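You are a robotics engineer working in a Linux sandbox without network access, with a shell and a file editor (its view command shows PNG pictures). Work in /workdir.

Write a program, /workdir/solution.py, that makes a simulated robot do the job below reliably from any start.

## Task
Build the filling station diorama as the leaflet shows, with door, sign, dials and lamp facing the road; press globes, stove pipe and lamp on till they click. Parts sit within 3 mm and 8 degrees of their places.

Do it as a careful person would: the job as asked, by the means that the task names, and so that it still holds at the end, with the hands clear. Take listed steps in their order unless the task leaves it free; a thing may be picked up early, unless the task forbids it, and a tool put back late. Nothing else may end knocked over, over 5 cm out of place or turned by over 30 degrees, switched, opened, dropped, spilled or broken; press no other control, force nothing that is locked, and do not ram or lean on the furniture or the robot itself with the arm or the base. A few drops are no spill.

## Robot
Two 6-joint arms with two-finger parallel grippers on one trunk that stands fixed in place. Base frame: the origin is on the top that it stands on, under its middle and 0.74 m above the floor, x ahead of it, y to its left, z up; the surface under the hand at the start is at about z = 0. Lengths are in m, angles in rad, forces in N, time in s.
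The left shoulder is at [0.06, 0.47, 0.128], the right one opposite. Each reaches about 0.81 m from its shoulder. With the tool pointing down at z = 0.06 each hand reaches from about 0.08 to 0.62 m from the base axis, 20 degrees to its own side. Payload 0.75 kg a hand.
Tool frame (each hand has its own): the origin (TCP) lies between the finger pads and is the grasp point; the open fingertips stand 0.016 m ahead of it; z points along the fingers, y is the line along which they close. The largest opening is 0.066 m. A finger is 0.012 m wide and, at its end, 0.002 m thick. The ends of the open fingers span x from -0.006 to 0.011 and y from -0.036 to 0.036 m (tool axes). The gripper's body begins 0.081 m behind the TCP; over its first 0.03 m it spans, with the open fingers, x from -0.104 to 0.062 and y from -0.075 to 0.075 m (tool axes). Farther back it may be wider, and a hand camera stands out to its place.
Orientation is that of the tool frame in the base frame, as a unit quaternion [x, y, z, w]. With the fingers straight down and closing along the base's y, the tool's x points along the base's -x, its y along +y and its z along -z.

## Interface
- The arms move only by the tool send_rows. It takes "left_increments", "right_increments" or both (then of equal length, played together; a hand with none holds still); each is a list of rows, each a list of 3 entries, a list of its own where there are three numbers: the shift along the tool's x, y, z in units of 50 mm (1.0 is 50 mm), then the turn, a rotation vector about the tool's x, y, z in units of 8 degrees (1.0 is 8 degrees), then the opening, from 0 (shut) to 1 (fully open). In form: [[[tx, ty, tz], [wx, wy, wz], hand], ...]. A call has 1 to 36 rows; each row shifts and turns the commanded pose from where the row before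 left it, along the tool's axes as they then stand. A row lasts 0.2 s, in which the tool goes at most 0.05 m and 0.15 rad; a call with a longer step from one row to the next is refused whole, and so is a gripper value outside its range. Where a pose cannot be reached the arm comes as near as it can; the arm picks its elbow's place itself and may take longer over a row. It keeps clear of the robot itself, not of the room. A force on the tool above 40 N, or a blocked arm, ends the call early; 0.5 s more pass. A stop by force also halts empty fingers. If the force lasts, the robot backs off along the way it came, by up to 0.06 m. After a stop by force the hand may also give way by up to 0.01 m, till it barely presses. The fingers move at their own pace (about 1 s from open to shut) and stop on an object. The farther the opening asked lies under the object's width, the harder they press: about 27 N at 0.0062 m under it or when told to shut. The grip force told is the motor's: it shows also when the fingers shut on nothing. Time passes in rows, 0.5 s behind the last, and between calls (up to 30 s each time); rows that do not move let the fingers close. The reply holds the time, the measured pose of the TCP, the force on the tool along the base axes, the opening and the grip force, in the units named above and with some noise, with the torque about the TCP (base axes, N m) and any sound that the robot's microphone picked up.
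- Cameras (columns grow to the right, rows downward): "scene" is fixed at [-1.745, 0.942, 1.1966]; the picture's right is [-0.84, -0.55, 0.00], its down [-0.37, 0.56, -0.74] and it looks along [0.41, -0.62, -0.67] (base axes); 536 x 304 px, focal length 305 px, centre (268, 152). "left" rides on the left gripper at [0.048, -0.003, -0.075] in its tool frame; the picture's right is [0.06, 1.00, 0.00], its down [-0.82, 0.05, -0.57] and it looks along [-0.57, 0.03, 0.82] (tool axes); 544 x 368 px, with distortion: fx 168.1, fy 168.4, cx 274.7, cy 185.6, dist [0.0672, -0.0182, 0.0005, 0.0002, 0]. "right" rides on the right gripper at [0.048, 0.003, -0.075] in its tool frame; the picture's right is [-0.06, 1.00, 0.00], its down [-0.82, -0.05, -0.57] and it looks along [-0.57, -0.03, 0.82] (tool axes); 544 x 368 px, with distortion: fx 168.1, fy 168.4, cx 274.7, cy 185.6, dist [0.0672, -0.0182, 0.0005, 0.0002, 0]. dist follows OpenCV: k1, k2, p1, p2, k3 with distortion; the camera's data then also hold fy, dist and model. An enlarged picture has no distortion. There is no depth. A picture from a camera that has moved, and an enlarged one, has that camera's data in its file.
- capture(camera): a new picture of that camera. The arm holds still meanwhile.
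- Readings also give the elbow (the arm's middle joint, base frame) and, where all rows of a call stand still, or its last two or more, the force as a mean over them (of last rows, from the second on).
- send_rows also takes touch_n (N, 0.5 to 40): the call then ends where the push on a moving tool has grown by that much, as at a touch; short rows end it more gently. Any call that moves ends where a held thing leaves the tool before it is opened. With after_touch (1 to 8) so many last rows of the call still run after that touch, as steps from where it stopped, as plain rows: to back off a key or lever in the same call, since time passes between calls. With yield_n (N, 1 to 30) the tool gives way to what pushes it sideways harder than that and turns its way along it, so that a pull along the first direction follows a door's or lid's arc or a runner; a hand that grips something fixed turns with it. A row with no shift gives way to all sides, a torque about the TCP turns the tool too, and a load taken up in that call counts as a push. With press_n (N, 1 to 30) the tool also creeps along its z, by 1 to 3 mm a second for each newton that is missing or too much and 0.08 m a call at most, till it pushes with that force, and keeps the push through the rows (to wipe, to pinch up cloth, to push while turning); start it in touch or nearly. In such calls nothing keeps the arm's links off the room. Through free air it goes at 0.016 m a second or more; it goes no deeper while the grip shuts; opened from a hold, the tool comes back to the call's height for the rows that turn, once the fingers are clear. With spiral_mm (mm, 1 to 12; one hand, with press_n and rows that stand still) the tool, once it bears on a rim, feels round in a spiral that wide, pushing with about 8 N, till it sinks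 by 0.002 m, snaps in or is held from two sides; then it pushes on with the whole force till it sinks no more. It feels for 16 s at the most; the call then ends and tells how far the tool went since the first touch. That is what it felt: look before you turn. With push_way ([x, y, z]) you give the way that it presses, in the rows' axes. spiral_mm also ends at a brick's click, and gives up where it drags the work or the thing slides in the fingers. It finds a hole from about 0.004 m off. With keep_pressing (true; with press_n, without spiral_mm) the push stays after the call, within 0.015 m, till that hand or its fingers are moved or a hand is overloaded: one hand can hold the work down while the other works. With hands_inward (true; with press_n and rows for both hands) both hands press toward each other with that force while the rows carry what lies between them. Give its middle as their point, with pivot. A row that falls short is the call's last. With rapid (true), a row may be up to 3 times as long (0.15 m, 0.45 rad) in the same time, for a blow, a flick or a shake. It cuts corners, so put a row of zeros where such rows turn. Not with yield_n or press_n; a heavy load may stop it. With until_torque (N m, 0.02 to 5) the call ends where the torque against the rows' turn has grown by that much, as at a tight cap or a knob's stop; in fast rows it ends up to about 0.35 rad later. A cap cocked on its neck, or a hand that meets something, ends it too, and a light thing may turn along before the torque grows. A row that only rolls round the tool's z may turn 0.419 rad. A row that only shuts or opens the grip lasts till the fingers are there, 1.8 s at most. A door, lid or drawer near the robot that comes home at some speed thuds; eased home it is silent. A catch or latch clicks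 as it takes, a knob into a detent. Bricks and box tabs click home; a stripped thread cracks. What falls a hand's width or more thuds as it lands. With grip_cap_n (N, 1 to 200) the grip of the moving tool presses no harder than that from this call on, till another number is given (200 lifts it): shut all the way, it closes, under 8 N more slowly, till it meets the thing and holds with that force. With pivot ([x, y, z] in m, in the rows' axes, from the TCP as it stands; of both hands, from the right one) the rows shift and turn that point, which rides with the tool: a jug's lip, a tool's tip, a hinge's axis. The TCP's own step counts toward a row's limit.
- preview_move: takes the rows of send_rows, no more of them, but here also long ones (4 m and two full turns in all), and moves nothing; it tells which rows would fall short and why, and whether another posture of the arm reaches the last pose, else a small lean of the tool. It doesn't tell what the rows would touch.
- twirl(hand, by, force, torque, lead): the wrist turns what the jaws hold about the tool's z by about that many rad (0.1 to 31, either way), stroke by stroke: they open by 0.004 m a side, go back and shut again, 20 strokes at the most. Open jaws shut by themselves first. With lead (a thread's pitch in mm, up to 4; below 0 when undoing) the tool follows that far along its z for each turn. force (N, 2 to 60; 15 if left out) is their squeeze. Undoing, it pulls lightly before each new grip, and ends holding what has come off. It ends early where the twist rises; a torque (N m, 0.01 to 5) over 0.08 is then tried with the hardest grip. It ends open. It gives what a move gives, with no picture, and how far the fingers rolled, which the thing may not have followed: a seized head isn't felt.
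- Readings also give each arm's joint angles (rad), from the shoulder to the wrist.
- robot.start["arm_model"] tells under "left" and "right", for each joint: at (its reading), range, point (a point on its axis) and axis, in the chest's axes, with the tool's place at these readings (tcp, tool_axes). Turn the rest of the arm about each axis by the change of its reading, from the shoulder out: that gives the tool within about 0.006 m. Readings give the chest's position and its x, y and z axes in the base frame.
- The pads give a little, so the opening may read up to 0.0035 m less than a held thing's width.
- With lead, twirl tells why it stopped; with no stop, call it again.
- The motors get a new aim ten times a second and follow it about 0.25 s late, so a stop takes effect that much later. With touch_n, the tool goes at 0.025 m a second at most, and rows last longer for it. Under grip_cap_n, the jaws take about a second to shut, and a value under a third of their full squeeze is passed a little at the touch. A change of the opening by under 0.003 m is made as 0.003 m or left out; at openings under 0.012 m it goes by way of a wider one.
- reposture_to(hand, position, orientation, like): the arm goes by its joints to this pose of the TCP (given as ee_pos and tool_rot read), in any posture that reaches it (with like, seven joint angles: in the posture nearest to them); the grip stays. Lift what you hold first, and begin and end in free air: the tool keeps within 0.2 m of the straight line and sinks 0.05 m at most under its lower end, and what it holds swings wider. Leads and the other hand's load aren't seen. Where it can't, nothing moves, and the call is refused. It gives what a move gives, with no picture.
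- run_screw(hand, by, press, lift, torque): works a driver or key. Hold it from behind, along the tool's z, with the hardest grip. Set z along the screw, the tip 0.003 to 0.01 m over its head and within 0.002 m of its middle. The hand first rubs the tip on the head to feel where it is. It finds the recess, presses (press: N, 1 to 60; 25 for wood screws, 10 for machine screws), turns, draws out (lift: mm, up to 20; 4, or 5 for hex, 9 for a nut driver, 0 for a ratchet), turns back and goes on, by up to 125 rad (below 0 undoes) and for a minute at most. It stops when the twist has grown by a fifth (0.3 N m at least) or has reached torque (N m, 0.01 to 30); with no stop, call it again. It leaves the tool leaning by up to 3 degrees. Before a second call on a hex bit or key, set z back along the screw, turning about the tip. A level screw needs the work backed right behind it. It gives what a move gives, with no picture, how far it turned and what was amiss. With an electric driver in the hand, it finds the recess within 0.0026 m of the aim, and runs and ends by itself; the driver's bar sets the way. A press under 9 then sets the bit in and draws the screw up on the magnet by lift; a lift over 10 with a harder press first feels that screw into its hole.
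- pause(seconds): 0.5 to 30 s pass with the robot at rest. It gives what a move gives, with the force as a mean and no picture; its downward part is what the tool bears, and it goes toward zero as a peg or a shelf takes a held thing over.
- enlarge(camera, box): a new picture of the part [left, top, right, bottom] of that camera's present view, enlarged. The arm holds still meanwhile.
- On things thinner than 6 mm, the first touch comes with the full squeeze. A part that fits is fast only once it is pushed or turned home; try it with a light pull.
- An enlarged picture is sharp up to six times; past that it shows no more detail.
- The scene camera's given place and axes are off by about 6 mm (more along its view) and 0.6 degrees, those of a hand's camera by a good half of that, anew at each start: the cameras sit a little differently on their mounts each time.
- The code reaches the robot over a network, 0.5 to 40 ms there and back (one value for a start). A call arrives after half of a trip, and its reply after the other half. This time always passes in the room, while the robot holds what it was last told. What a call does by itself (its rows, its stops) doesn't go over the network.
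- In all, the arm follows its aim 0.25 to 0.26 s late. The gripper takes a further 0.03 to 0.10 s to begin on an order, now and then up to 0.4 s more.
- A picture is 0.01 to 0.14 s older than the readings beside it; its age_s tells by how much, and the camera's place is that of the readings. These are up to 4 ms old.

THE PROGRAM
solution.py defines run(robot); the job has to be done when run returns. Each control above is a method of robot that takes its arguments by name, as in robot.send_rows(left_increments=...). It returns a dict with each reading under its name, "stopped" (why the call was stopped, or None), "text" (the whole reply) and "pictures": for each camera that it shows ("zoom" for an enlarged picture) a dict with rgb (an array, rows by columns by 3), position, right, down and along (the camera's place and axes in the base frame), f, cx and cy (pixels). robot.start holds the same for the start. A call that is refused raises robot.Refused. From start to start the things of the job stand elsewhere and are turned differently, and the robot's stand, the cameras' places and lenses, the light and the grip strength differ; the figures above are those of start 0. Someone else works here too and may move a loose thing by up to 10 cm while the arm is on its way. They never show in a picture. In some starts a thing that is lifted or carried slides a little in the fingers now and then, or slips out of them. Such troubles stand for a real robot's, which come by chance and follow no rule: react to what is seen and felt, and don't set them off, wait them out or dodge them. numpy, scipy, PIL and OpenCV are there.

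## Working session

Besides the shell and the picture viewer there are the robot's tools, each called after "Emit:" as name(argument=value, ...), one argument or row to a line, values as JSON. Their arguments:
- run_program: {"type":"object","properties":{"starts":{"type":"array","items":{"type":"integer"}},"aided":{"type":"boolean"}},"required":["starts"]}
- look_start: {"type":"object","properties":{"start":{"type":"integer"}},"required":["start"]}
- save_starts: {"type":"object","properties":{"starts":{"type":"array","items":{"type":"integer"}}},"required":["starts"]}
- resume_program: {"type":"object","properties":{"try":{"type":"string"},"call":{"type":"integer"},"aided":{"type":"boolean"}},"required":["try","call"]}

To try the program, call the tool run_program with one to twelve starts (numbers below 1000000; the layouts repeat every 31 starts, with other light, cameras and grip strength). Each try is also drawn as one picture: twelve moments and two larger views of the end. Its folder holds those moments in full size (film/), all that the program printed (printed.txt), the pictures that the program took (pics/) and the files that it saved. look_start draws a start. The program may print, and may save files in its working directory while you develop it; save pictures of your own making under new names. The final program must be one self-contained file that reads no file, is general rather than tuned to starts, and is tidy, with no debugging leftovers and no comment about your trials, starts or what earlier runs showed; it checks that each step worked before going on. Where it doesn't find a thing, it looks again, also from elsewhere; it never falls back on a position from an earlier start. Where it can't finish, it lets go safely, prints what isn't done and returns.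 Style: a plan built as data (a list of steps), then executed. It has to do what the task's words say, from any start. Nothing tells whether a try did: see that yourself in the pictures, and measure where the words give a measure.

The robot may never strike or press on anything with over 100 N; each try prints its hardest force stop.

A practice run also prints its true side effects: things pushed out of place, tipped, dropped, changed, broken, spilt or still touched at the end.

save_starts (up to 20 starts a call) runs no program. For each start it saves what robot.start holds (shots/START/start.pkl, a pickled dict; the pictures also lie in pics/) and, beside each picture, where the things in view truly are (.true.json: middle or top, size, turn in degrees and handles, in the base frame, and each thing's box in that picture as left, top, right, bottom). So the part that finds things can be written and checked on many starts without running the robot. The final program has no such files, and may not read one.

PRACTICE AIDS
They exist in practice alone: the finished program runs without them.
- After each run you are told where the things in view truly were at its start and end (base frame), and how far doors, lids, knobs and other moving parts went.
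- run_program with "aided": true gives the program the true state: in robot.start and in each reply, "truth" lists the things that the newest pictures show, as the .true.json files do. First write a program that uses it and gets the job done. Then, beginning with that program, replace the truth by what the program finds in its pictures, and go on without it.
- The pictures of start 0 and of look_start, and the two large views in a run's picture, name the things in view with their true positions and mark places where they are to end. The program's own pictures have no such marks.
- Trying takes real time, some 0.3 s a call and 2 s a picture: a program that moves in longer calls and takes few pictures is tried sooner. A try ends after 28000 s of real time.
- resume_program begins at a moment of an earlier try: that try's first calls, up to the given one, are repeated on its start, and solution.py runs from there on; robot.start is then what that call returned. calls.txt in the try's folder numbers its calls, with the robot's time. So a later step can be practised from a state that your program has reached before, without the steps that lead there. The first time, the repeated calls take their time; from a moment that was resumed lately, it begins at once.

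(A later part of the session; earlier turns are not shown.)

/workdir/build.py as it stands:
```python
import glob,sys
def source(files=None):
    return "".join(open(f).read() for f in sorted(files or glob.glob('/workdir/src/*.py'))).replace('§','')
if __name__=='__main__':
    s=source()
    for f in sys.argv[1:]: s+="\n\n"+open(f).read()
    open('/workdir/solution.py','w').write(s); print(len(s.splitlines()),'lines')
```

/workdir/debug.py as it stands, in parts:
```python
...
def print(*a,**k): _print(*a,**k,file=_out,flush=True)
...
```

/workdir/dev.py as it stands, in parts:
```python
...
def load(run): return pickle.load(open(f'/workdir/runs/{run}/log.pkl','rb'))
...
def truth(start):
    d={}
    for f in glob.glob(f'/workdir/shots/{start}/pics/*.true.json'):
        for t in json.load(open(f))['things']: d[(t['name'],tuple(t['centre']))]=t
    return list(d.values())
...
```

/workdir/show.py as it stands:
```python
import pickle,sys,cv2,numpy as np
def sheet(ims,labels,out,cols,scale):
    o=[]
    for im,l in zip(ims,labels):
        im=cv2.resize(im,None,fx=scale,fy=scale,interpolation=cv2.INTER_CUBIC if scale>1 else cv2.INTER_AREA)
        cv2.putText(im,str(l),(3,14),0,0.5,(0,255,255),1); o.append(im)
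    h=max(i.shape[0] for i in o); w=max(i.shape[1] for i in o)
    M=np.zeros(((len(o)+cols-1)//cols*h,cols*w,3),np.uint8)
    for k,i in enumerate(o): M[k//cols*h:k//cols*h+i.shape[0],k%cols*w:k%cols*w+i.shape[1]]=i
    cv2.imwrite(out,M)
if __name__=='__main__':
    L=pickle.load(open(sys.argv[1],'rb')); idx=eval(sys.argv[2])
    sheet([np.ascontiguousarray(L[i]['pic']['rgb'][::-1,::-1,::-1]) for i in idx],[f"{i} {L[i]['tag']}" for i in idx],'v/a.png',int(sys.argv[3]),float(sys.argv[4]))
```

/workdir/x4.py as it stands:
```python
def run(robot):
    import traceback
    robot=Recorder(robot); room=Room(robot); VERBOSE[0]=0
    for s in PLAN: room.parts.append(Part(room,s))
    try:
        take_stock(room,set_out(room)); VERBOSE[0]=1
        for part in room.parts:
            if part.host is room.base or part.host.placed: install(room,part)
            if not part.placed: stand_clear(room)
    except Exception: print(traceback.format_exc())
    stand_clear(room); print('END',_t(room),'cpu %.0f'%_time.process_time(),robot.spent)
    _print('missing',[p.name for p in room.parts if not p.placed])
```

```bash
cd /workdir && cat dev.py | head -60; python - <<'E'
import json,glob,numpy as np,cv2,os
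P=np.array([0.135,-0.172,0.011])
ims=[]
for f in sorted(glob.glob('/workdir/runs/038_start148/pics/*.json')):
    d=json.load(open(f))
    if 'scene' in f: continue
    R=np.array([d['right'],d['down'],d['along']]); l=R@(P-d['position'])
    if l[2]<=0: continue
    u=d['cx']+d['f']*l[0]/l[2]; v=d['cy']+d['f']*l[1]/l[2]
    n=int(os.path.basename(f)[:3])
    im=cv2.imread(f[:-5]+'.png')
    if 0<u<im.shape[1] and 0<v<im.shape[0] and (n<45 or n>700):
        print(os.path.basename(f),round(u),round(v),'px/mm %.2f'%(d['f']/l[2]/1000))
E
```

```text
import re,sys,types,pickle,time,json,glob,os
import numpy as np,cv2
np.set_printoptions(precision=4,suppress=True,linewidth=200)
import build
open('/workdir/lib.py','w').write(build.source())
import lib
from lib import *
from show import sheet
def load(run): return pickle.load(open(f'/workdir/runs/{run}/log.pkl','rb'))
def draw(view,bodies,others=(),scale=2,spacing=3,col=(0,255,0),im=None,flip=True):
    if im is None: im=cv2.resize(view.soft.astype(np.uint8)[...,::-1],None,fx=scale,fy=scale,interpolation=cv2.INTER_CUBIC)
    for b in bodies:
        l=outline(view,b,[o for o in list(bodies)+list(others) if o is not b],spacing)
        if not len(l.points): continue
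        p,_=view.project(apply(b.pose,l.points))
        for u,v in (p+.5)*scale-.5: cv2.circle(im,(int(round(u*16)),int(round(v*16))),10,col,-1,cv2.LINE_AA,4)
    return np.ascontiguousarray(im[::-1,::-1]) if flip else im
def ortho(view,pose,xr,yr,res=4,grid=10):
    "picture of the plane z=0 of pose; x right, y up; mm"
    xs=np.arange(xr[0],xr[1],1/res); ys=np.arange(yr[1],yr[0],-1/res)
    P=np.stack([*np.meshgrid(xs,ys),np.zeros((len(ys),len(xs)))],-1)*MM
    p,d=view.project(apply(pose,P))
    im=cv2.remap(view.soft.astype(np.uint8)[...,::-1].copy(),p.astype(np.float32),None,cv2.INTER_CUBIC)
    im=np.clip(im*view.gain[::-1],0,255).astype(np.uint8)
    o=im.copy()
    for x in range(int(np.ceil(xr[0]/grid))*grid,xr[1],grid):
        u=int(round((x-xr[0])*res)); cv2.line(o,(u,0),(u,o.shape[0]),(0,255,255),1); cv2.putText(im,str(x),(u+1,o.shape[0]-3),0,0.35,(255,255,255),1)
    for y in range(int(np.ceil(yr[0]/grid))*grid,yr[1],grid):
        v=int(round((yr[1]-y)*res)); cv2.line(o,(0,v),(o.shape[1],v),(0,255,255),1); cv2.putText(im,str(y),(1,v-2),0,0.35,(255,255,255),1)
    return cv2.addWeighted(im,.8,o,.2,0)
def localise(views,bodies,others,cov,**kw):
    f=fit(views,bodies,others,views[0].eye.copy(),cov,**kw)
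    for v in views: v.pose=inv(f.move)@v.pose
    return f
MIR=np.diag([1.,-1,1,1])
def tp(o,h): return frame(Rotation.from_quat(o[h+'_tool_rot']).as_matrix(),o[h+'_ee_pos'])
_F=finger_model()
def calib(pics,o,h):
    vs=[View(p) for p in pics]; T=tp(o,h); g=o[h+'_finger_gap']
    for v in vs: v.pose=inv(T)@v.pose
    T0=vs[0].pose.copy()
    f=localise(vs,[Body(_F,shift(y=g/2)),Body(_F,MIR@shift(y=g/2))],[],spread(3.5*MM,.35))
    return vs[0].pose,gap(vs[0].pose,T0,T0[:3,3]),f
NAMES={'shop counter':counter_model,'brick back wall':back_model,'brick side wall':side_model,'shop front':front_model,'flat roof':roof_model,'garage sign':sign_model,'pump island':island_model,'red petrol pump':lambda:pump_model('red'),'yellow petrol pump':lambda:pump_model('yellow'),'oil drum':drum_model,'picket fence':fence_model,'stove pipe':pipe_model,'pump globe':globe_model,'diorama base':base_model}
def hand_bodies(tool,g): return [Body(_F,tool@shift(y=g/2)),Body(_F,tool@MIR@shift(y=g/2))]
def truth(start):
    d={}
    for f in glob.glob(f'/workdir/shots/{start}/pics/*.true.json'):
        for t in json.load(open(f))['things']: d[(t['name'],tuple(t['centre']))]=t
    return list(d.values())
def scene(start):
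    out=[]
    for t in truth(start):
        if t['name'] in NAMES and t.get('tilt',0)==0:
            b=Body(NAMES[t['name']](),shift(*t['centre'][:2],t['foot_top_z'][0])@turn(Z,t['yaw']*DEG)); b.name=t['name']; out.append(b)
            if b.name in('brick back wall','brick side wall','shop front','garage sign','picket fence'):
                m=Body(rack_model(t['size'][0]*600),b.pose.copy()); m.name='rack'; out.append(m)
            if b.name=='diorama base':
                m=Body(board_model(),b.pose@shift(y=-.01)); m.name='board'; out.append(m)
    return out
022_left.json 227 186 px/mm 0.24
038_right.json 357 62 px/mm 0.82
040_zoom.json 191 123 px/mm 1.51
043_right.json 362 114 px/mm 0.50
753_zoom.json 203 194 px/mm 3.61
758_right.json 275 112 px/mm 0.78
759_zoom.json 517 220 px/mm 1.39
760_zoom.json 39 214 px/mm 1.44
762_right.json 270 105 px/mm 0.80
763_zoom.json 509 208 px/mm 1.42
764_zoom.json 30 202 px/mm 1.48
796_left.json 228 187 px/mm 0.24
810_right.json 354 62 px/mm 0.80
812_zoom.json 186 123 px/mm 1.48
814_right.json 363 116 px/mm 0.50
832_left.json 226 187 px/mm 0.24
847_right.json 276 73 px/mm 0.79
848_zoom.json 518 150 px/mm 1.41
849_zoom.json 40 141 px/mm 1.46
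851_right.json 361 115 px/mm 0.49
869_left.json 227 187 px/mm 0.24
883_right.json 411 53 px/mm 0.83
885_zoom.json 291 105 px/mm 1.53
887_right.json 363 116 px/mm 0.49
```

```bash
cd /workdir && cat > t90.py <<'E'
import json,glob,numpy as np,cv2,os
from show import sheet
P=np.array([0.135,-0.172,0.011])
ims=[];lab=[]
for name in '040_zoom 753_zoom 759_zoom 763_zoom 812_zoom 848_zoom 849_zoom 885_zoom 038_right'.split():
    f=f'/workdir/runs/038_start148/pics/{name}.json'
    d=json.load(open(f))
    R=np.array([d['right'],d['down'],d['along']]); l=R@(P-d['position'])
    u=d['cx']+d['f']*l[0]/l[2]; v=d['cy']+d['f']*l[1]/l[2]
    im=cv2.imread(f[:-5]+'.png')
    cv2.circle(im,(int(u),int(v)),3,(0,0,255),1)
    ims.append(im);lab.append(name)
sheet(ims,lab,'v/a.png',3,1)
E
python t90.py
```

```text
(no output)
```

View /workdir/v/a.png

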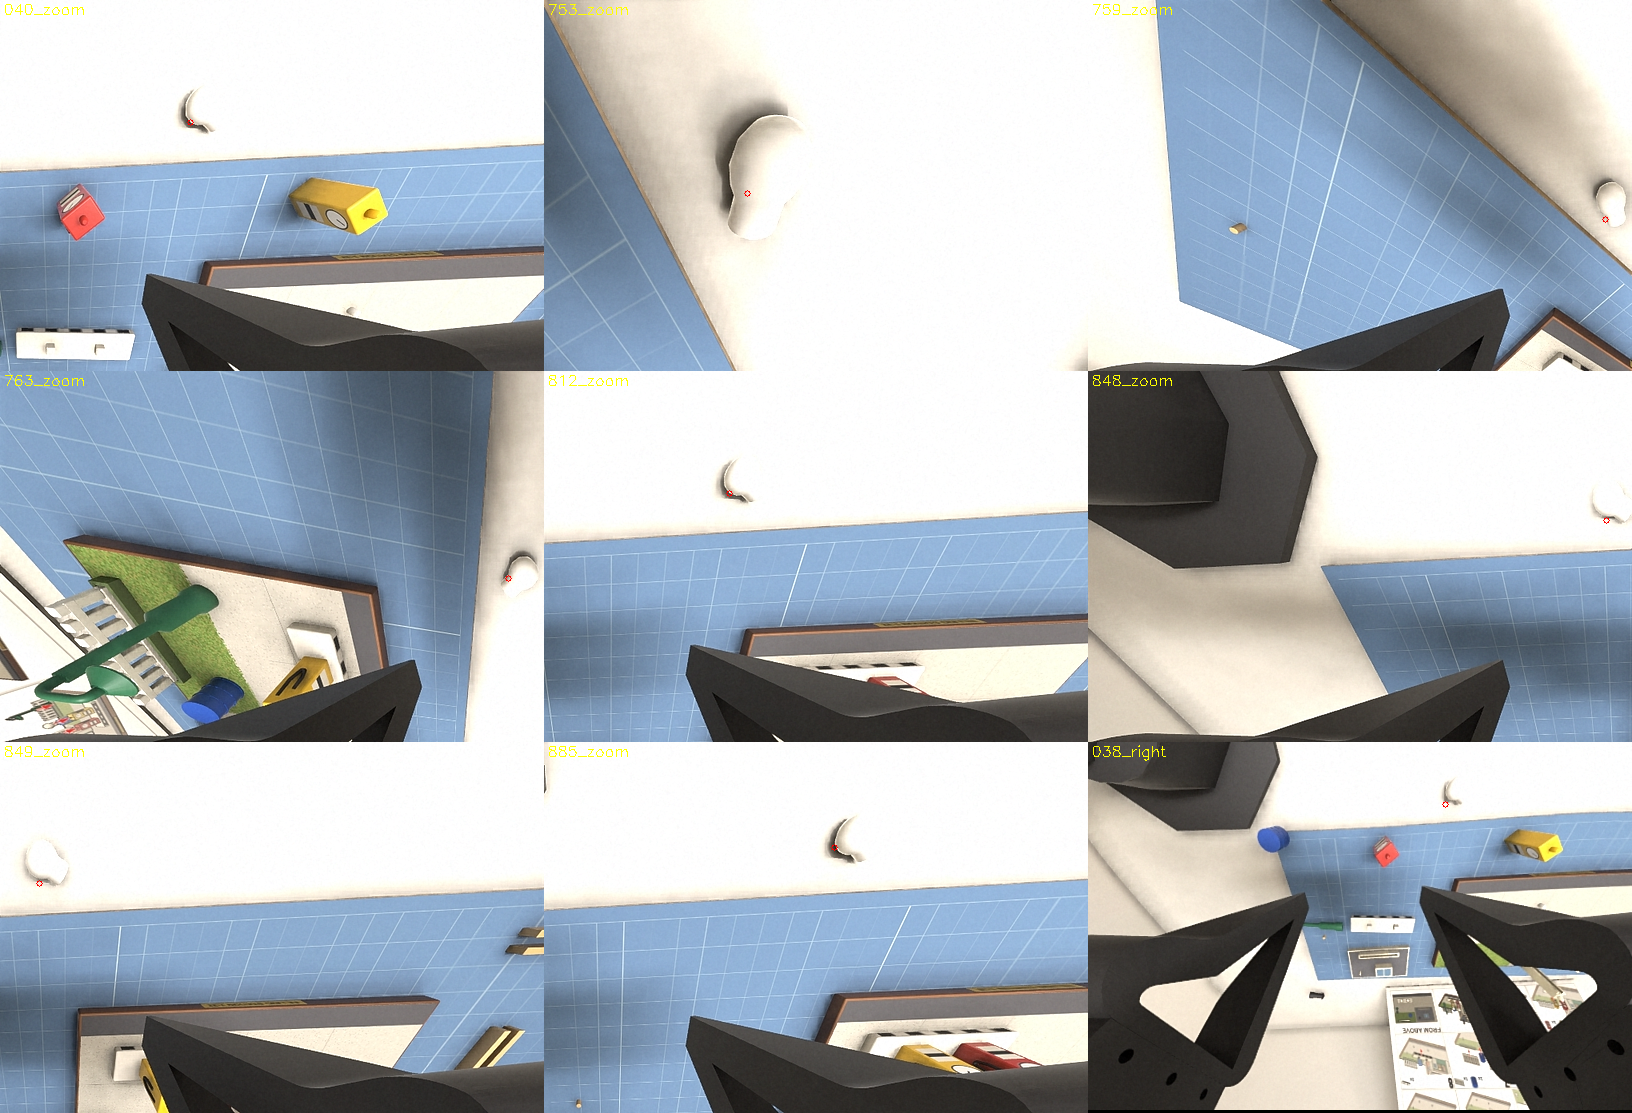

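```bash
cd /workdir && cat src/70_handle.py; cat src/05_paints.py
```

```text
# ---------------------------------------------------------------- taking a part and putting it down

def apart(kind, pose, other):
    """How far any point of a part moves between two poses, at the best way round."""
    points = skin(kind.model)[0]
    return np.linalg.norm(apply(pose @ kind.ways_round, points) - apply(other, points), axis=2).max(1).min()


def untwisted(kind, pose, like):
    """A round part's turn about its own axis doesn't show: takes that to be as in another pose."""
    slip = inv(like) @ pose
    return pose @ turn(Z, (kind.turns == 0) * np.arctan2(slip[0, 1] - slip[1, 0], slip[0, 0] + slip[1, 1]))


def reversed_in(room, part, view):
    """Looks at a part's telling sides. Tells whether it turns out to be the other way round than believed."""
    return part.weigh(by_sides(part.kind, part.pose, view, room.bodies([part, part.rack])))


def confirm(room, part, views):
    """Weighs how a part is believed to lie against other ways, in close views. Tells whether the belief stands."""
    if part.parent is part.host:
        if not room.regain(views[-1], part, LOOSE_DOUBT).support:
            lose(part, "is not where it was put")
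        return True
    kind, known, ground = setting(room, part)
    clues = [Clues(view, known) for view in views]
    rivals = [part.pose] + [f.pose for f in search(kind, clues[-1:], known, ground, area_round(part.middle, 0.025), 1)]
    finds = [[examine(kind, pose, c, known, ground) for c in clues] for pose in rivals]
    merits = np.array([np.mean([f.merit for f in row]) for row in finds]) + 0.06 * (np.arange(len(rivals)) == 0)
    best = finds[merits.argmax()][-1]
    for twin in twins(room, part):
        as_twin = [examine(twin.kind.in_rack, best.pose, c, known, ground) for c in clues]
        if np.mean([f.merit for f in as_twin]) > merits.max():
            lay(room, twin, as_twin[-1].pose)
            twin.merit = as_twin[-1].merit
            lose(part, f"was confused with the {twin.name}")
    if merits.max() < 0.46 or best.shape < 0.42:
        part.refuted.append(part.middle)
        lose(part, "is not where it was thought to be")
    pose = min(best.pose @ part.kind.look_alikes, key=lambda pose: norm(pose - part.pose))
    stands = apart(part.kind, pose, part.pose) < 10 * MM
    lay(room, part, untwisted(part.kind, pose, part.pose))
    part.merit, part.odds = merits.max(), part.odds * stands
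    room.observe(views[-1], part)
    return not reversed_in(room, part, views[-1]) and stands


def clear_grips(room, part):
    """The tool's pose for the chosen grasp, as little higher as the fingers need; none if they find no room."""
    tools = np.array([shift(z=up * MM) @ part.grip for up in (0, 0.5, 1, 1.5, 2)])
    points = apply(tools, hull(grasps_of(part.kind).openings[part.move.number] - 2 * MM))
    spare = np.minimum((room.relief([part]).room(points) - HULL_NEEDS / 2).min(1), MM)
    return list(tools[spare >= max(spare.max(), 0)][:1])


def approach(room, part):
    """Chooses a grasp, and looks at the part from beside the way in and from that way itself."""
    views = []

    def stands_from(pose):
        room.travel(arm, pose)
        views.append(room.look(arm, corners(part.model, part.pose, 0.022)))
        return confirm(room, part, views) and clear_grips(room, part)

    for _ in range(4):
        part.move = plan_move(room, part)
        arm = part.move.arm
        room.make_way(arm)
        arm.asked = grasps_of(part.kind).openings[part.move.number]
        beside = [shift(z=up) @ part.grip @ shift(x, y, -0.06)
                  for up, x, y in product((0.01, 0.04, 0.08), (0, -0.04, -0.08), (0.045, -0.045))]
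        stands = all(map(stands_from, room.vantage(arm, beside, part, LOOSE_DOUBT)))
        if stands and stands_from(part.grip @ shift(z=-0.05)):
            return
    raise Setback(f"it is not clear how the {part.name} lies")


def grasp(room, part):
    """Goes in from before a part and shuts the fingers on it."""
    move, grasps = part.move, grasps_of(part.kind)
    arm = move.arm
    arm.glide(part.grip @ shift(z=-0.022))
    if not room.observe(room.snap(arm, corners(part.model, part.pose, 0.012)), part, least=0.2).support:
        raise Setback(f"the {part.name} does not show before the fingers")
    tool = (clear_grips(room, part) + [shift(z=2 * MM) @ part.grip])[0]
    arm.close_in(tool @ shift(z=-0.018), 1.2 * MM)
    arm.glide(tool, 0.008)
    arm.close_in(tool, MM, tries=2)
    if norm((arm.pose - tool)[:3, 3]) > 4.5 * MM:
        raise Setback(f"the fingers do not get round the {part.name}")
    move.origin = part.pose @ move.skew
    arm.grip(0.0)
    if not -4.5 * MM < arm.opening - grasps.widths[move.number] < 2.5 * MM:
        raise Setback(f"the fingers did not close on the {part.name} as they should")
    contact = grasps.contacts[move.number]
    off = gap(inv(arm.pose) @ move.origin, inv(move.grasp), contact) * [1, 0, 1, part.kind.ball, 1, part.kind.ball]
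    part.put(arm, arm.pose @ nudge(off, contact) @ inv(move.grasp), np.zeros((6, 6)))
    part.loosen(in_hand_doubt(part))
    arm.held = part


def pick(room, part):
    approach(room, part)
    arm, rise = part.move.arm, part.rise
    grasp(room, part)
    arm.glide(shift(z=rise) @ arm.pose, 0.008)
    check_hold(room, part, room.snap(arm, corners(part.model, part.pose, 0.012)))


def roll_doubt(pose, point):
    """The covariance of a small roll about a pose's z axis, for a step about one of its points."""
    roll = carry(pose[:3, :3] @ point) @ np.r_[0, 0, 0, 5 * DEG * pose[:3, 2]]
    return np.outer(roll, roll)


def in_hand_doubt(part, shifts=0.6 * MM, swivel=2.0):
    """How far a part may have moved between the pads."""
    lever = carry(apply(part.local, part.centre) - grasps_of(part.kind).contacts[part.move.number])
    turns = [2 * swivel] * 3 if part.kind.ball else [1.5, swivel, 0.7]
    roll = bool(part.kind.head) * roll_doubt(part.local, part.centre)
    return lever @ spread([shifts, 0.3 * MM, shifts], turns) @ lever.T + roll


def holds(arm):
    """Whether the fingers still stand apart on what they took."""
    width = grasps_of(arm.held.kind).widths[arm.held.move.number]
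    return arm.opening > max(width / 2 - 2 * MM, 0.5 * MM)


def find_roll(room, part, view):
    """Seeks a part's head all round its stem, in case it has rolled far from where it is believed to be."""
    head, angles, others = part.kind.head, np.arange(0, 360, 15) * DEG, room.bodies([part])
    if not head:
        return
    fits = [fit([view], [Body(head, pose)], others, apply(pose, head.middle),
                spread(0.7 * MM, 0.5) + roll_doubt(pose, head.middle), spacing=5.0)
            for pose in (part.pose @ turn(Z, angle) for angle in angles)]
    scores = np.array([f.count * (f.support - 0.25) for f in fits])
    best = scores.argmax()
    if scores[best] > max(scores[0], 0) + 3.5 and fits[best].shape > CLEAR_SHAPE:
        part.local = part.local @ turn(Z, angles[best] + rotvec(fits[best].move) @ part.pose[:3, 2])
        part.loosen(roll_doubt(part.local, part.centre))
        room.observe(view, part)


def check_hold(room, part, view):
    """Makes sure that a part is still in the fingers, and sees how it sits there. Tells whether it showed."""
    move = part.move
    if not holds(move.arm):
        raise Setback(f"the {part.name} has left the fingers")
    shown = room.regain(view, part, in_hand_doubt(part, 4 * MM, 10.0)).support > 0
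    part.local = untwisted(part.kind, part.local, inv(move.grasp))
    if shown and reversed_in(room, part, view):
        move.goal = move.origin = move.origin @ part.kind.reverse
        move.grasp, move.final = inv(part.kind.reverse) @ move.grasp, False
        raise Setback(f"the {part.name} is held the wrong way round")
    find_roll(room, part, view)
    return shown


def release(part, host, pose):
    """Lets a part go, which is then to rest at a pose, and draws the fingers away from it."""
    arm = part.move.arm
    arm.relax()
    arm.grip(grasps_of(part.kind).openings[part.move.number])
    arm.held = None
    part.put(host, pose, spread(0.7 * MM, 1.5))
    if arm.opening < arm.asked - 4 * MM:
        arm.glide(shift(z=0.012) @ arm.pose, 0.005)
    arm.glide(arm.pose @ shift(z=-0.04), 0.012)


def landing(room, part):
    """The tool's pose for setting a part down. It makes up for a slide in the fingers as far as there is room."""
    move, points = part.move, skin(part.model)[0]
    exact = move.goal @ inv(part.local)
    if part.kind.racked:
        return exact
    tools = line(exact, move.goal @ move.grasp, [0, 0.3, 0.6, 1])
    tools[:, 2, 3] += apply(move.goal, points)[:, 2].min() - apply(tools @ part.local, points)[..., 2].min(1)
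    tools = np.concatenate([shift(z=up * MM) @ tools for up in (0, 2, 4, 7, 11, 16)])
    spare = (room.relief().room(apply(tools, hull(move.arm.opening + 2 * JAW_MARGIN))) - 0.7 * HULL_NEEDS).min(1)
    return next(iter(tools[(spare >= 0) & (move.arm.reaches(tools) > -0.06)]), tools[-1])


def set_down(room, part):
    """Puts a part on the table, or back in its rack."""
    arm, rng = part.move.arm, np.random.default_rng(0)
    room.travel(arm, shift(z=0.025) @ landing(room, part))
    room.look(arm)
    with suppress(Setback):
        check_hold(room, part, room.snap(arm, corners(part.model, part.pose, 0.012)))
    tool = landing(room, part)
    for attempt in range(6):
        aim = shift(*rng.normal(size=2) * attempt * 0.2 * MM) @ tool
        arm.close_in(shift(z=4 * MM + 0.01 * part.kind.racked) @ aim, 0.7 * MM)
        arm.follow(arm.straight(shift(z=-1.5 * MM) @ aim, 0.002))
        if not part.kind.racked or arm.pose[2, 3] < tool[2, 3] + 5 * MM:
            break
    release(part, room.board, part.pose)
    lay(room, part, settle(part.model, part.pose, Relief([room.board, room.base])))


# ---------------------------------------------------------------- paints

# Colour under good light; how much darker and brighter it may look (log units); how much of its
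# saturation gloss may take away; how far its hue may stray; how much an edge of it is to be trusted.
PALETTE = {
    "table": ((210, 209, 202), 0.9, 0.25, 0.5, 0.045, 1.0),
    "mat": ((100, 130, 165), 0.7, 0.22, 0.15, 0.045, 1.0),
    "paving": ((195, 194, 185), 0.6, 0.22, 0.5, 0.045, 1.0),
    "road": ((97, 98, 102), 0.55, 0.25, 0.5, 0.045, 1.0),
    "floor": ((155, 119, 83), 0.7, 0.22, 0.2, 0.05, 1.0),
    "grass": ((121, 142, 77), 0.6, 0.28, 0.2, 0.07, 0.3),
    "hedge": ((88, 106, 62), 1.1, 0.25, 0.3, 0.06, 1.0),
    "walnut": ((110, 68, 47), 1.2, 0.35, 0.7, 0.06, 1.0),
    "wood": ((165, 135, 92), 1.1, 0.25, 0.45, 0.05, 1.0),
    "oak": ((230, 190, 118), 0.9, 0.2, 0.35, 0.045, 1.0),
    "cream": ((205, 197, 168), 1.2, 0.22, 0.5, 0.05, 1.0),
    "white": ((225, 225, 217), 1.25, 0.2, 0.5, 0.06, 1.0),
    "grey": ((158, 159, 156), 1.0, 0.3, 0.5, 0.055, 1.0),
    "brick": ((150, 84, 62), 0.9, 0.3, 0.35, 0.055, 1.0),
    "green": ((55, 120, 84), 1.15, 0.3, 0.4, 0.1, 1.0),
    "glass": ((101, 130, 158), 1.1, 0.25, 0.3, 0.06, 1.0),
    "red": ((225, 58, 54), 1.2, 0.6, 0.68, 0.06, 1.0),
    "yellow": ((235, 190, 48), 1.1, 0.35, 0.5, 0.09, 1.0),
    "blue": ((46, 88, 205), 1.4, 0.3, 0.45, 0.06, 1.0),
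    "black": ((52, 53, 55), 1.0, 0.45, 0.5, 0.07, 1.0),
    "hand": ((47, 47, 47), 1.0, 0.55, 0.5, 0.08, 1.0),
    "other": ((128, 128, 128), 3.0, 3.0, 0.0, 3.0, 0.0),
}
CHROMA = np.float32([[1, 0, -1], [-1, 2, -1]]).T / np.sqrt([2, 6], dtype=np.float32)


def tone(rgb):
    """A colour as its brightness (log units) and two chromaticities."""
    mean = rgb.mean(-1, keepdims=True)
    return np.concatenate([np.log(mean + 12), rgb @ CHROMA / (mean + 3)], -1)


PAINTS = list(PALETTE)
PAINT_RGB = np.array([p[0] for p in PALETTE.values()], np.float32)
PAINT_TONE = tone(PAINT_RGB)
PAINT_HUE = np.arctan2(PAINT_TONE[:, 2], PAINT_TONE[:, 1])
PAINT_RANGE = np.float32(np.c_[[p[1:5] for p in PALETTE.values()], np.cos(PAINT_HUE), np.sin(PAINT_HUE),
                               np.hypot(PAINT_TONE[:, 1], PAINT_TONE[:, 2])])
PAINT_TRUST = np.array([p[5] for p in PALETTE.values()] + [0.8])
GROUND_PAINTS = [PAINTS.index(name) for name in ("table", "mat", "paving", "road")]


def likeness(tones, paint):
    """How well colours (as tones) suit the paints, from 0 to 1; paint -1 suits everything fairly."""
    level, a, b = np.moveaxis(tones - PAINT_TONE[paint], -1, 0)
    dark, bright, gloss, stray, cos, sin, saturation = np.moveaxis(PAINT_RANGE[paint], -1, 0)
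    along, across = a * cos + b * sin, b * cos - a * sin
    grain = stray ** 2 + 9 * np.exp(-2 * tones[..., 0])
    faded = np.maximum(np.maximum(along, -gloss * saturation - along), 0)
    dimmed = np.maximum(np.maximum(level - bright, -dark - level), 0)
    misfit = across ** 2 / grain + faded ** 2 / (grain + (0.12 * saturation) ** 2) + (dimmed / 0.22) ** 2
    return np.where(paint < 0, 0.6, np.exp(-0.5 * misfit))
```

```bash
cd /workdir && cat > t91.py <<'E'
from rp import *
for st in range(31):
    T=truth(st)
    print(st,[(t['name'][:6],np.round(t['centre'],3).tolist()) for t in T if t['name'] in('pump globe','pump island','picket fence') and t['foot_top_z'][0]<0.004])
print(sorted(os.listdir('shots'),key=int))
print(len(glob.glob('runs/*/log.pkl')), sorted({d.split('/')[1][:3] for d in glob.glob('runs/*/log.pkl')}))
E
python t91.py; df -h /workdir | tail -1
```

```text
0 []
1 [('pump g', [0.193, 0.257, 0.009])]
2 []
3 []
4 []
5 []
6 []
7 [('pump g', [0.179, 0.229, 0.009])]
8 [('pump g', [0.198, 0.214, 0.013]), ('pump g', [0.193, -0.091, 0.009])]
9 []
10 []
11 [('pump g', [0.191, 0.22, 0.009])]
12 [('pump g', [0.193, 0.105, 0.009])]
13 []
14 []
15 []
16 []
17 []
18 []
19 []
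20 [('pump g', [0.195, -0.206, 0.009]), ('pump g', [0.197, 0.071, 0.009])]
21 []
22 []
23 [('pump g', [0.197, -0.302, 0.013])]
24 []
25 []
26 []
27 []
28 []
29 []
30 []
['0', '1', '2', '3', '4', '5', '6', '7', '8', '9', '10', '11', '12', '13', '14', '15', '16', '17', '18', '19', '20', '21', '22', '23', '24', '25', '26', '27', '28', '29', '30']
124 ['006', '007', '008', '009', '020', '021', '022', '023', '024', '025', '026', '027', '032', '033', '034', '035', '036', '037', '999']
/dev/vda        252G   32G   50G  40% /
```

```bash
cd /workdir && cat > t92.py <<'E'
import glob,cv2,numpy as np,os,sys
out={}
for d in sorted(glob.glob('runs/*')):
    st=int(d.split('start')[1].split('_')[0]) if 'start' in d else None
    if not os.path.exists(d+'/pics/000_left.png') or not os.path.exists(d+'/pics/030_zoom.png'): continue
    fr=[]
    for h in('left','right'):
        fs=[f for f in sorted(glob.glob(d+f'/pics/0[0-4]?_{h}.png'))]
        fr.append(np.mean([(cv2.imread(f).min(2)>=250).mean() for f in fs[1:5]]) if len(fs)>1 else -1)
        fr.append((cv2.imread(fs[0]).min(2)>=250).mean())
    out[st]=(d,fr)
for st,(d,fr) in sorted(out.items(),key=lambda x:-max(x[1][1]))[:40]: print(d,st%31,np.round(fr,2),os.path.exists(d+'/log.pkl'))
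print(len(out))
E
python t92.py
```

```text
runs/038_start148 24 [0.   0.   0.09 0.1 ] False
runs/011_start25 25 [0.06 0.04 0.   0.  ] False
runs/018_start12 12 [0.   0.   0.04 0.03] False
runs/011_start21 21 [0.   0.   0.03 0.  ] False
runs/036_start132 8 [0.01 0.   0.   0.  ] True
runs/026_start65 3 [0.   0.   0.01 0.  ] True
runs/035_start121 28 [0. 0. 0. 0.] True
runs/034_start116 23 [0. 0. 0. 0.] True
runs/021_start27 27 [0. 0. 0. 0.] True
runs/021_start22 22 [0. 0. 0. 0.] True
runs/034_start111 18 [0. 0. 0. 0.] True
runs/015_start9 9 [0. 0. 0. 0.] False
runs/038_start153 29 [0. 0. 0. 0.] False
runs/037_start138 14 [0. 0. 0. 0.] True
runs/026_start66 4 [0. 0. 0. 0.] True
runs/033_start104 11 [0. 0. 0. 0.] True
runs/035_start128 4 [0. 0. 0. 0.] True
runs/038_start151 27 [0. 0. 0. 0.] False
runs/011_start4 4 [0. 0. 0. 0.] False
runs/021_start15 15 [0. 0. 0. 0.] True
runs/028_start64 2 [0. 0. 0. 0.] False
runs/038_start150 26 [0. 0. 0. 0.] False
runs/036_start126 2 [0. 0. 0. 0.] True
runs/038_start149 25 [0. 0. 0. 0.] False
runs/011_start2 2 [0. 0. 0. 0.] False
runs/037_start142 18 [0. 0. 0. 0.] True
runs/035_start124 0 [0. 0. 0. 0.] True
runs/035_start123 30 [0. 0. 0. 0.] True
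runs/033_start103 10 [0. 0. 0. 0.] True
runs/026_start68 6 [0. 0. 0. 0.] True
runs/032_start57 26 [0. 0. 0. 0.] True
runs/023_start48 17 [0. 0. 0. 0.] True
runs/035_start122 29 [0. 0. 0. 0.] True
runs/028_start55 24 [0. 0. 0. 0.] False
runs/019_start7 7 [0. 0. 0. 0.] False
runs/028_start80 18 [0. 0. 0. 0.] False
runs/023_start52 21 [0. 0. 0. 0.] True
runs/033_start105 12 [0. 0. 0. 0.] True
runs/016_start1 1 [0. 0. 0. 0.] False
runs/028_start83 21 [0. 0. 0. 0.] False
90
```

```bash
cd /workdir && rm -rf src_ctx13 && cp -r src src_ctx13 && python build.py debug.py x4.py && wc -l solution.py
```

```text
2817 lines
2817 solution.py
```

Emit:
run_program(
  starts=[148],
)

```text
start 148: the program ran to its end; ended at 1158 s after 803 calls; force stops 0; side effects: none; picture: runs/039_start148/film.png
truly, at the start (base frame, m): brick back wall middle [0.427, 0.311, 0.047], turned -90.0 degrees; brick side wall middle [0.355, 0.336, 0.047], turned -90.0 degrees; brick side wall middle [0.283, 0.336, 0.047], turned -90.0 degrees; shop front middle [0.295, 0.216, 0.047], turned 0.0 degrees; flat roof middle [0.407, -0.259, 0.02], turned -88.0 degrees; garage sign middle [0.427, 0.201, 0.024], turned -90.0 degrees; pump island middle [0.31, -0.254, 0.019], turned 86.0 degrees; yellow petrol pump middle [0.191, -0.086, 0.04], turned 44.0 degrees; picket fence middle [0.197, 0.196, 0.029], turned -90.0 degrees; pump globe middle [0.193, 0.129, 0.018], turned 9.0 degrees; street lamp middle [0.316, -0.377, 0.013], turned -21.0 degrees; diorama base middle [0.325, -0.009, 0.059], turned -90.0 degrees; blue project board middle [0.315, -0.009, 0.01], turned -90.0 degrees; diorama leaflet middle [0.591, -0.025, 0.133], turned -87.0 degrees
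truly, at the end (base frame, m): brick side wall middle [0.366, 0.006, 0.063], turned -180.0 degrees; brick side wall middle [0.366, 0.106, 0.063], turned 0.0 degrees; shop front middle [0.335, 0.057, 0.063], turned -90.0 degrees; flat roof middle [0.366, 0.056, 0.112], turned -90.0 degrees; garage sign middle [0.334, 0.056, 0.125], turned -90.0 degrees; pump island middle [0.279, -0.064, 0.035], turned 90.0 degrees; red petrol pump middle [0.28, -0.041, 0.067], turned -90.0 degrees; yellow petrol pump middle [0.279, -0.087, 0.067], turned -90.0 degrees; oil drum middle [0.371, -0.041, 0.041], turned -143.0 degrees; picket fence middle [0.401, -0.088, 0.045], turned -90.0 degrees; stove pipe middle [0.386, 0.016, 0.129], turned -131.0 degrees; pump globe middle [0.28, -0.041, 0.104], turned 46.0 degrees; pump globe middle [0.135, -0.172, 0.009], turned 143.0 degrees; street lamp middle [0.337, -0.126, 0.078], turned -91.0 degrees
missing ["yellow pump's globe"]
```

```bash
cd /workdir && cp final_b.py solution.py; grep -n -i "globe" runs/039_start148/dbg.txt | grep -v " obs " | cut -c1-420 | head -50
```

```text
35:  search 37 red pump's globe [199. 124.  18.] up0.2 e0.72 c0.63 | [199. 127.  23.] up1.0 e0.48 c0.54 | [ 136. -180.   13.] up1.0 e0.36 c0.02 | [ 312. -415.   12.] up0.3 e0.44 c-0.22 | [163. 328.  11.] up-0.2 e0.30 c-0.00 | [320. 384.  13.] up1.0 e0.17 c-0.01 | [369. 322.  18.] up0.2 e0.04 c-0.34
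36:  seek 37 t38 red pump's globe 1.03 [199. 124.  18.]
37:  search 37 yellow pump's globe [ 136. -180.   13.] up1.0 e0.36 c0.02 | [ 312. -415.   12.] up0.3 e0.44 c-0.22 | [408.  28.  35.] up0.2 e0.35 c-0.08 | [163. 328.  11.] up-0.2 e0.30 c-0.00 | [320. 384.  13.] up1.0 e0.17 c-0.01 | [369. 322.  18.] up0.2 e0.04 c-0.34
38:  seek 37 t38 yellow pump's globe 0.38 [ 136. -180.   13.]
39:  search 73 yellow pump's globe [ 139. -177.    9.] up0.2 e0.33 c0.03 | [ 140. -173.    9.] up0.2 e0.30 c0.03 | [ 312. -415.   12.] up0.3 e0.39 c-0.23 | [162. 329.  13.] up1.0 e0.27 c0.01 | [302. 391.   9.] up0.2 e0.16 c0.00 | [320. 384.  13.] up1.0 e0.15 c-0.02 | [445. 268.  22.] up-1.0 e0.03 c-0.66
40:  seek 73 t102 yellow pump's globe 0.34 [ 139. -177.    9.]
41:  search 109 yellow pump's globe [ 137. -175.    9.] up0.2 e0.32 c0.03 | [159. 326.  11.] up0.4 e0.30 c0.00 | [ 315. -422.    9.] up0.2 e0.36 c-0.23 | [299. 385.  13.] up-0.9 e0.22 c0.00 | [330. 387.  11.] up0.3 e0.21 c0.01 | [462. 295.  18.] up0.2 e0.28 c-0.55 | [445. 268.  22.] up-1.0 e0.03 c-0.66
42:  seek 109 t142 yellow pump's globe 0.34 [ 137. -175.    9.]
1096:STEP 627 t920 cpu 132 red pump's globe
1097:  plan 627 t920 red pump's globe left 7.8 tilt 30 az   98 cam up > tilt 48 az  -45 cam lo final [ 0.  0. 17.] w20 d12 
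1101:  search 631 red pump's globe [198. 125.  20.] up0.2 e0.62 c0.52
1103:  confirm 631 t932 red pump's globe 0.62/0.52/0.87 0.62/0.52/0.87 moved [-1.   0.2  2.9  0.9  0.4  0.7]
1107:  search 633 red pump's globe [199. 126.  20.] up0.2 e0.75 c0.62
1109:  confirm 633 t934 red pump's globe 0.63/0.52/0.88 0.75/0.62/0.91 0.63/0.51/0.88 0.75/0.62/0.91 moved [ 0.3  1.2 -0.7 -0.1 -0.1  0.5]
1120:  regain 643 t943 red pump's globe sup 0.72 sh 0.91 n 46 moved [-0.1  0.2  0.1  0.1 -0.2  0.6]
1127:  regain 646 t949 red pump's globe sup 0.70 sh 0.85 n 30 moved [-0.  -0.1 -0.1 -0.4  0.3  0.6]
1134:  regain 648 t955 red pump's globe sup 0.72 sh 0.86 n 30 moved [ 0.8 -0.9 -0.6  0.7  0.6 -1.9]
1141:  regain 650 t957 red pump's globe sup 0.66 sh 0.73 n 32 moved [-0.3 -0.  -0.1 -0.3  0.2  1.9]
1147:  regain 651 t957 red pump's globe sup 0.61 sh 0.78 n 32 moved [ 0.   0.  -0.1  0.   0.1 -0. ]
1171:STEP 665 t971 cpu 139 yellow pump's globe
1172:  plan 665 t971 yellow pump's globe right 7.9 tilt 18 az   57 cam up > tilt 60 az   29 cam lo final [-0.  0. 17.] w20 d9 
1176:  search 671 yellow pump's globe [ 132. -175.   14.] up1.0 e0.45 c0.02
1177:  confirm 671 t993 yellow pump's globe 0.39/0.02/0.41 0.45/0.02/0.47 moved [ 0. -0.  0.  0.  0.  0.]
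1178:Setback: the yellow pump's globe is not where it was thought to be.
1193:  search 682 yellow pump's globe [ 263. -139.   35.] up0.2 e0.46 c0.02 | [ 137. -174.    9.] up0.2 e0.38 c0.01 | [ 154. -175.    9.] up0.2 e0.39 c-0.02 | [ 154. -150.    9.] up0.2 e0.16 c-0.00 | [ 244. -140.   35.] up0.2 e0.30 c-0.30 | [ 248. -115.   35.] up0.2 e0.23 c-0.16 | [242. -90.  35.] up0.2 e0.26 c-0.27 | [ 201. -270.   22.] up-1.0 e0.02 c-0.79 | [ 217. -270.   22.] up-1.0 e0.02 c-0.86
1194:  seek 682 t1010 yellow pump's globe 0.47 [ 263. -139.   35.]
1195:  plan 682 t1010 yellow pump's globe right 7.4 tilt 42 az   95 cam lo > tilt 36 az   -2 cam up final [-0.  0. 17.] w20 d12 
1199:  search 684 yellow pump's globe [ 269. -145.   35.] up0.2 e0.41 c-0.02
1200:  confirm 684 t1018 yellow pump's globe 0.26/0.01/0.28 0.43/-0.01/0.46 moved [0. 0. 0. 0. 0. 0.]
1201:Setback: the yellow pump's globe is not where it was thought to be.
1216:  search 694 yellow pump's globe [ 142. -177.    9.] up0.2 e0.38 c0.03 | [ 155. -179.   11.] up0.3 e0.37 c0.04 | [ 266. -136.   35.] up0.2 e0.34 c0.03 | [ 285. -135.   35.] up0.2 e0.25 c0.02 | [314. -97.  35.] up0.2 e0.24 c0.01 | [315. -78.  35.] up0.2 e0.24 c0.00 | [320. -13.  39.] up-1.0 e0.21 c0.00 | [313. -31.  35.] up0.2 e0.20 c0.00 | [320. -44.  35.] up0.2 e0.19 c-0.00 | [344. -93.  35.] up0.2 e0.13 c-0.08
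1217:  seek 694 t1032 yellow pump's globe 0.39 [ 155. -179.   11.]
1276:  search 731 yellow pump's globe [ 137. -172.    9.] up0.2 e0.43 c0.02 | [351. 121.  36.] up0.2 e0.33 c-0.10 | [402. 119.  36.] up0.2 e0.20 c-0.10 | [358. -29.  36.] up0.2 e0.35 c-0.43 | [421.  -9.  99.] up0.6 e0.13 c-0.15 | [425.   4.  30.] up0.5 e0.06 c-0.30 | [404. -34.  36.] up0.2 e0.21 c-0.61 | [ 365. -111.   40.] up-1.0 e0.01 c-0.83
1277:  seek 731 t1075 yellow pump's globe 0.28 [ 155. -179.   11.]
1336:  search 767 yellow pump's globe [ 139. -175.    9.] up0.2 e0.35 c0.03 | [349. 119.  35.] up0.2 e0.31 c-0.06 | [363. -24.  35.] up0.2 e0.38 c-0.42 | [ 407. -117.   47.] up-1.0 e0.25 c-0.24 | [412.  -0. 113.] up0.1 e0.10 c-0.30 | [403. -32.  35.] up0.2 e0.19 c-0.72 | [187. 187.  22.] up-1.0 e0.09 c-0.62 | [421.   8.  32.] up0.0 e0.07 c-0.61 | [420. 100.  33.] up0.1 e0.07 c-0.64
1337:  seek 767 t1116 yellow pump's globe 0.29 [ 155. -179.   11.]
1396:  search 803 yellow pump's globe [ 139. -175.    9.] up0.2 e0.35 c0.03 | [163. 401.   9.] up0.2 e0.19 c-0.00 | [374. 121.  36.] up0.2 e0.21 c-0.09 | [357. -26.  36.] up0.2 e0.36 c-0.46 | [396. -26.  36.] up0.2 e0.27 c-0.53 | [417.   1. 114.] up0.1 e0.11 c-0.24 | [420.  13.  35.] up0.1 e0.04 c-0.19 | [406. -54.  43.] up0.2 e0.21 c-0.57 | [423.  31.  34.] up0.2 e0.03 c-0.64
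1397:  seek 803 t1158 yellow pump's globe 0.19 [ 155. -179.   11.]
1398:The yellow pump's globe is nowhere to be seen.
1399:FAILED yellow pump's globe
```

```bash
cd /workdir && cat t71.py; cat ed.py; grep -n "outline(\|Outline\|\.weights" src/*.py; sed -i 's/\.min(2)>=250/.max(2)>=252/g; s/\[:40\]/[:30]/' t92.py; python t92.py
```

```text
"replay from checkpoint; show regain decisions"
import sys,os,pickle,build,types
run,ck,last=sys.argv[1].replace('_','_start'),int(sys.argv[2]),int(sys.argv[3])
os.makedirs('/tmp/rp',exist_ok=True); os.chdir('/tmp/rp'); open('dbg.txt','w').close()
G={'__name__':'x'}; exec(compile(build.source()+'\n'+open('/workdir/debug.py').read(),'sol','exec'),G); globals().update({k:v for k,v in G.items() if k not in('print','run','__name__')})
def records():
    f=open(f'/workdir/runs/{run}/log.pkl','rb')
    while True:
        try: yield pickle.load(f)
        except EOFError: return
calls={r[0]:r for r in records() if r[1]=='call' and ck-30<=r[0]<=last+1}
class Stop(BaseException): pass
class Rep:
    class Refused(Exception): pass
    def __init__(s):
        s.n=ck; s.last={}
        for k in range(ck-30,ck+1):
            if k in calls: s.last.update(calls[k][4])
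        s.start=dict(s.last)
    def note(s,*a): pass
    def __getattr__(s,name):
        if name.startswith('__'): raise AttributeError(name)
        def call(**kw):
            s.n+=1
            if s.n>last: raise Stop
            if calls[s.n][2]!=name: print('diverged',s.n,name,calls[s.n][2]); raise Stop
            s.last={**s.last,**calls[s.n][4]}; return calls[s.n][4]
        return call
room=load_state(Rep(),f'/workdir/runs/{run}/ck/{ck}.pkl')
old=Room.match
def match(room,view,thing,riders,cov,start=np.zeros(6)):
    f=old(room,view,thing,riders,cov,start)
    if isinstance(thing,Part) and room.robot.n>=int(sys.argv[4]): print(room.robot.n,sys._getframe(1).f_code.co_name,'sup %.2f sh %.2f n %d'%(f.support,f.shape,f.count),(gap(f.move,np.eye(4),thing.middle)*U6).round(1),'sd',(np.sqrt(np.diag(cov))*U6).round(1))
    return f
Room.match=match
try: install(room,[p for p in room.parts if not p.placed][0])
except Stop: pass
def sub(file,old,new,count=1):
    p='/workdir/src/'+file if not file.startswith('/') else file
    import glob; p=glob.glob(p+'*')[0] if not p.endswith('.py') else p
    s=open(p).read(); assert s.count(old)>=1,(file,old[:60]); assert count!=1 or s.count(old)==1,('many',file,old[:60]); open(p,'w').write(s.replace(old,new))
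def between(file,a,b,new):
    import glob; p=glob.glob('/workdir/src/'+file+'*')[0]; s=open(p).read(); i=s.index(a); j=len(s) if b is None else s.index(b,i+1); open(p,'w').write(s[:i]+new+s[j:])
src/30_vision.py:66:class Outline:
src/30_vision.py:76:def outline(view, body, others, spacing):
src/30_vision.py:119:    return Outline(points[keep], normals[keep], paint[:2].T[keep], weights[keep], edge[keep], part[keep])
src/30_vision.py:178:            line = outline(view, body, [b for b in moved if b is not body] + others, spacing)
src/30_vision.py:184:            rows.append((jac, *probe(view, pixels, line, reach), line.weights, floor, loose))
src/55_room.py:217:            line = outline(view, body, self.bodies([thing]), 9.0)
src/55_room.py:219:            seen = np.linalg.inv((jac.T * line.weights / (16 * floor ** 2)) @ jac + known / 100)
runs/039_start148 24 [0.02 0.   0.24 0.25] True
runs/018_start12 12 [0.   0.   0.12 0.18] False
runs/011_start21 21 [0.   0.02 0.15 0.13] False
runs/011_start25 25 [0.13 0.09 0.01 0.  ] False
runs/036_start126 2 [0.1  0.09 0.02 0.01] True
runs/026_start65 3 [0.05 0.07 0.07 0.05] True
runs/027_start51 20 [0.05 0.07 0.   0.  ] True
runs/023_start33 2 [0.   0.   0.03 0.06] True
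runs/036_start132 8 [0.03 0.03 0.   0.06] True
runs/021_start27 27 [0.04 0.06 0.   0.  ] True
runs/015_start30 30 [0.02 0.05 0.01 0.  ] False
runs/037_start141 17 [0.   0.05 0.   0.  ] True
runs/032_start57 26 [0.   0.   0.05 0.05] True
runs/011_start4 4 [0.05 0.   0.01 0.  ] False
runs/037_start142 18 [0.02 0.   0.05 0.03] True
runs/038_start144 20 [0.   0.   0.01 0.05] False
runs/026_start40 9 [0.04 0.   0.   0.  ] True
runs/021_start28 28 [0.04 0.   0.01 0.  ] True
runs/028_start79 17 [0.   0.04 0.   0.  ] False
runs/035_start128 4 [0.   0.   0.   0.04] True
runs/021_start22 22 [0.04 0.   0.04 0.  ] True
runs/015_start9 9 [0.01 0.04 0.   0.  ] False
runs/033_start109 16 [0.   0.   0.03 0.04] True
runs/028_start64 2 [0.01 0.04 0.   0.  ] False
runs/016_start1 1 [0.03 0.   0.   0.04] False
runs/034_start111 18 [0.02 0.   0.04 0.  ] True
runs/021_start61 30 [0.03 0.04 0.02 0.  ] True
runs/028_start83 21 [0.03 0.   0.   0.  ] False
runs/036_start34 3 [0.   0.03 0.   0.  ] True
runs/033_start105 12 [0.03 0.   0.   0.  ] True
90
```

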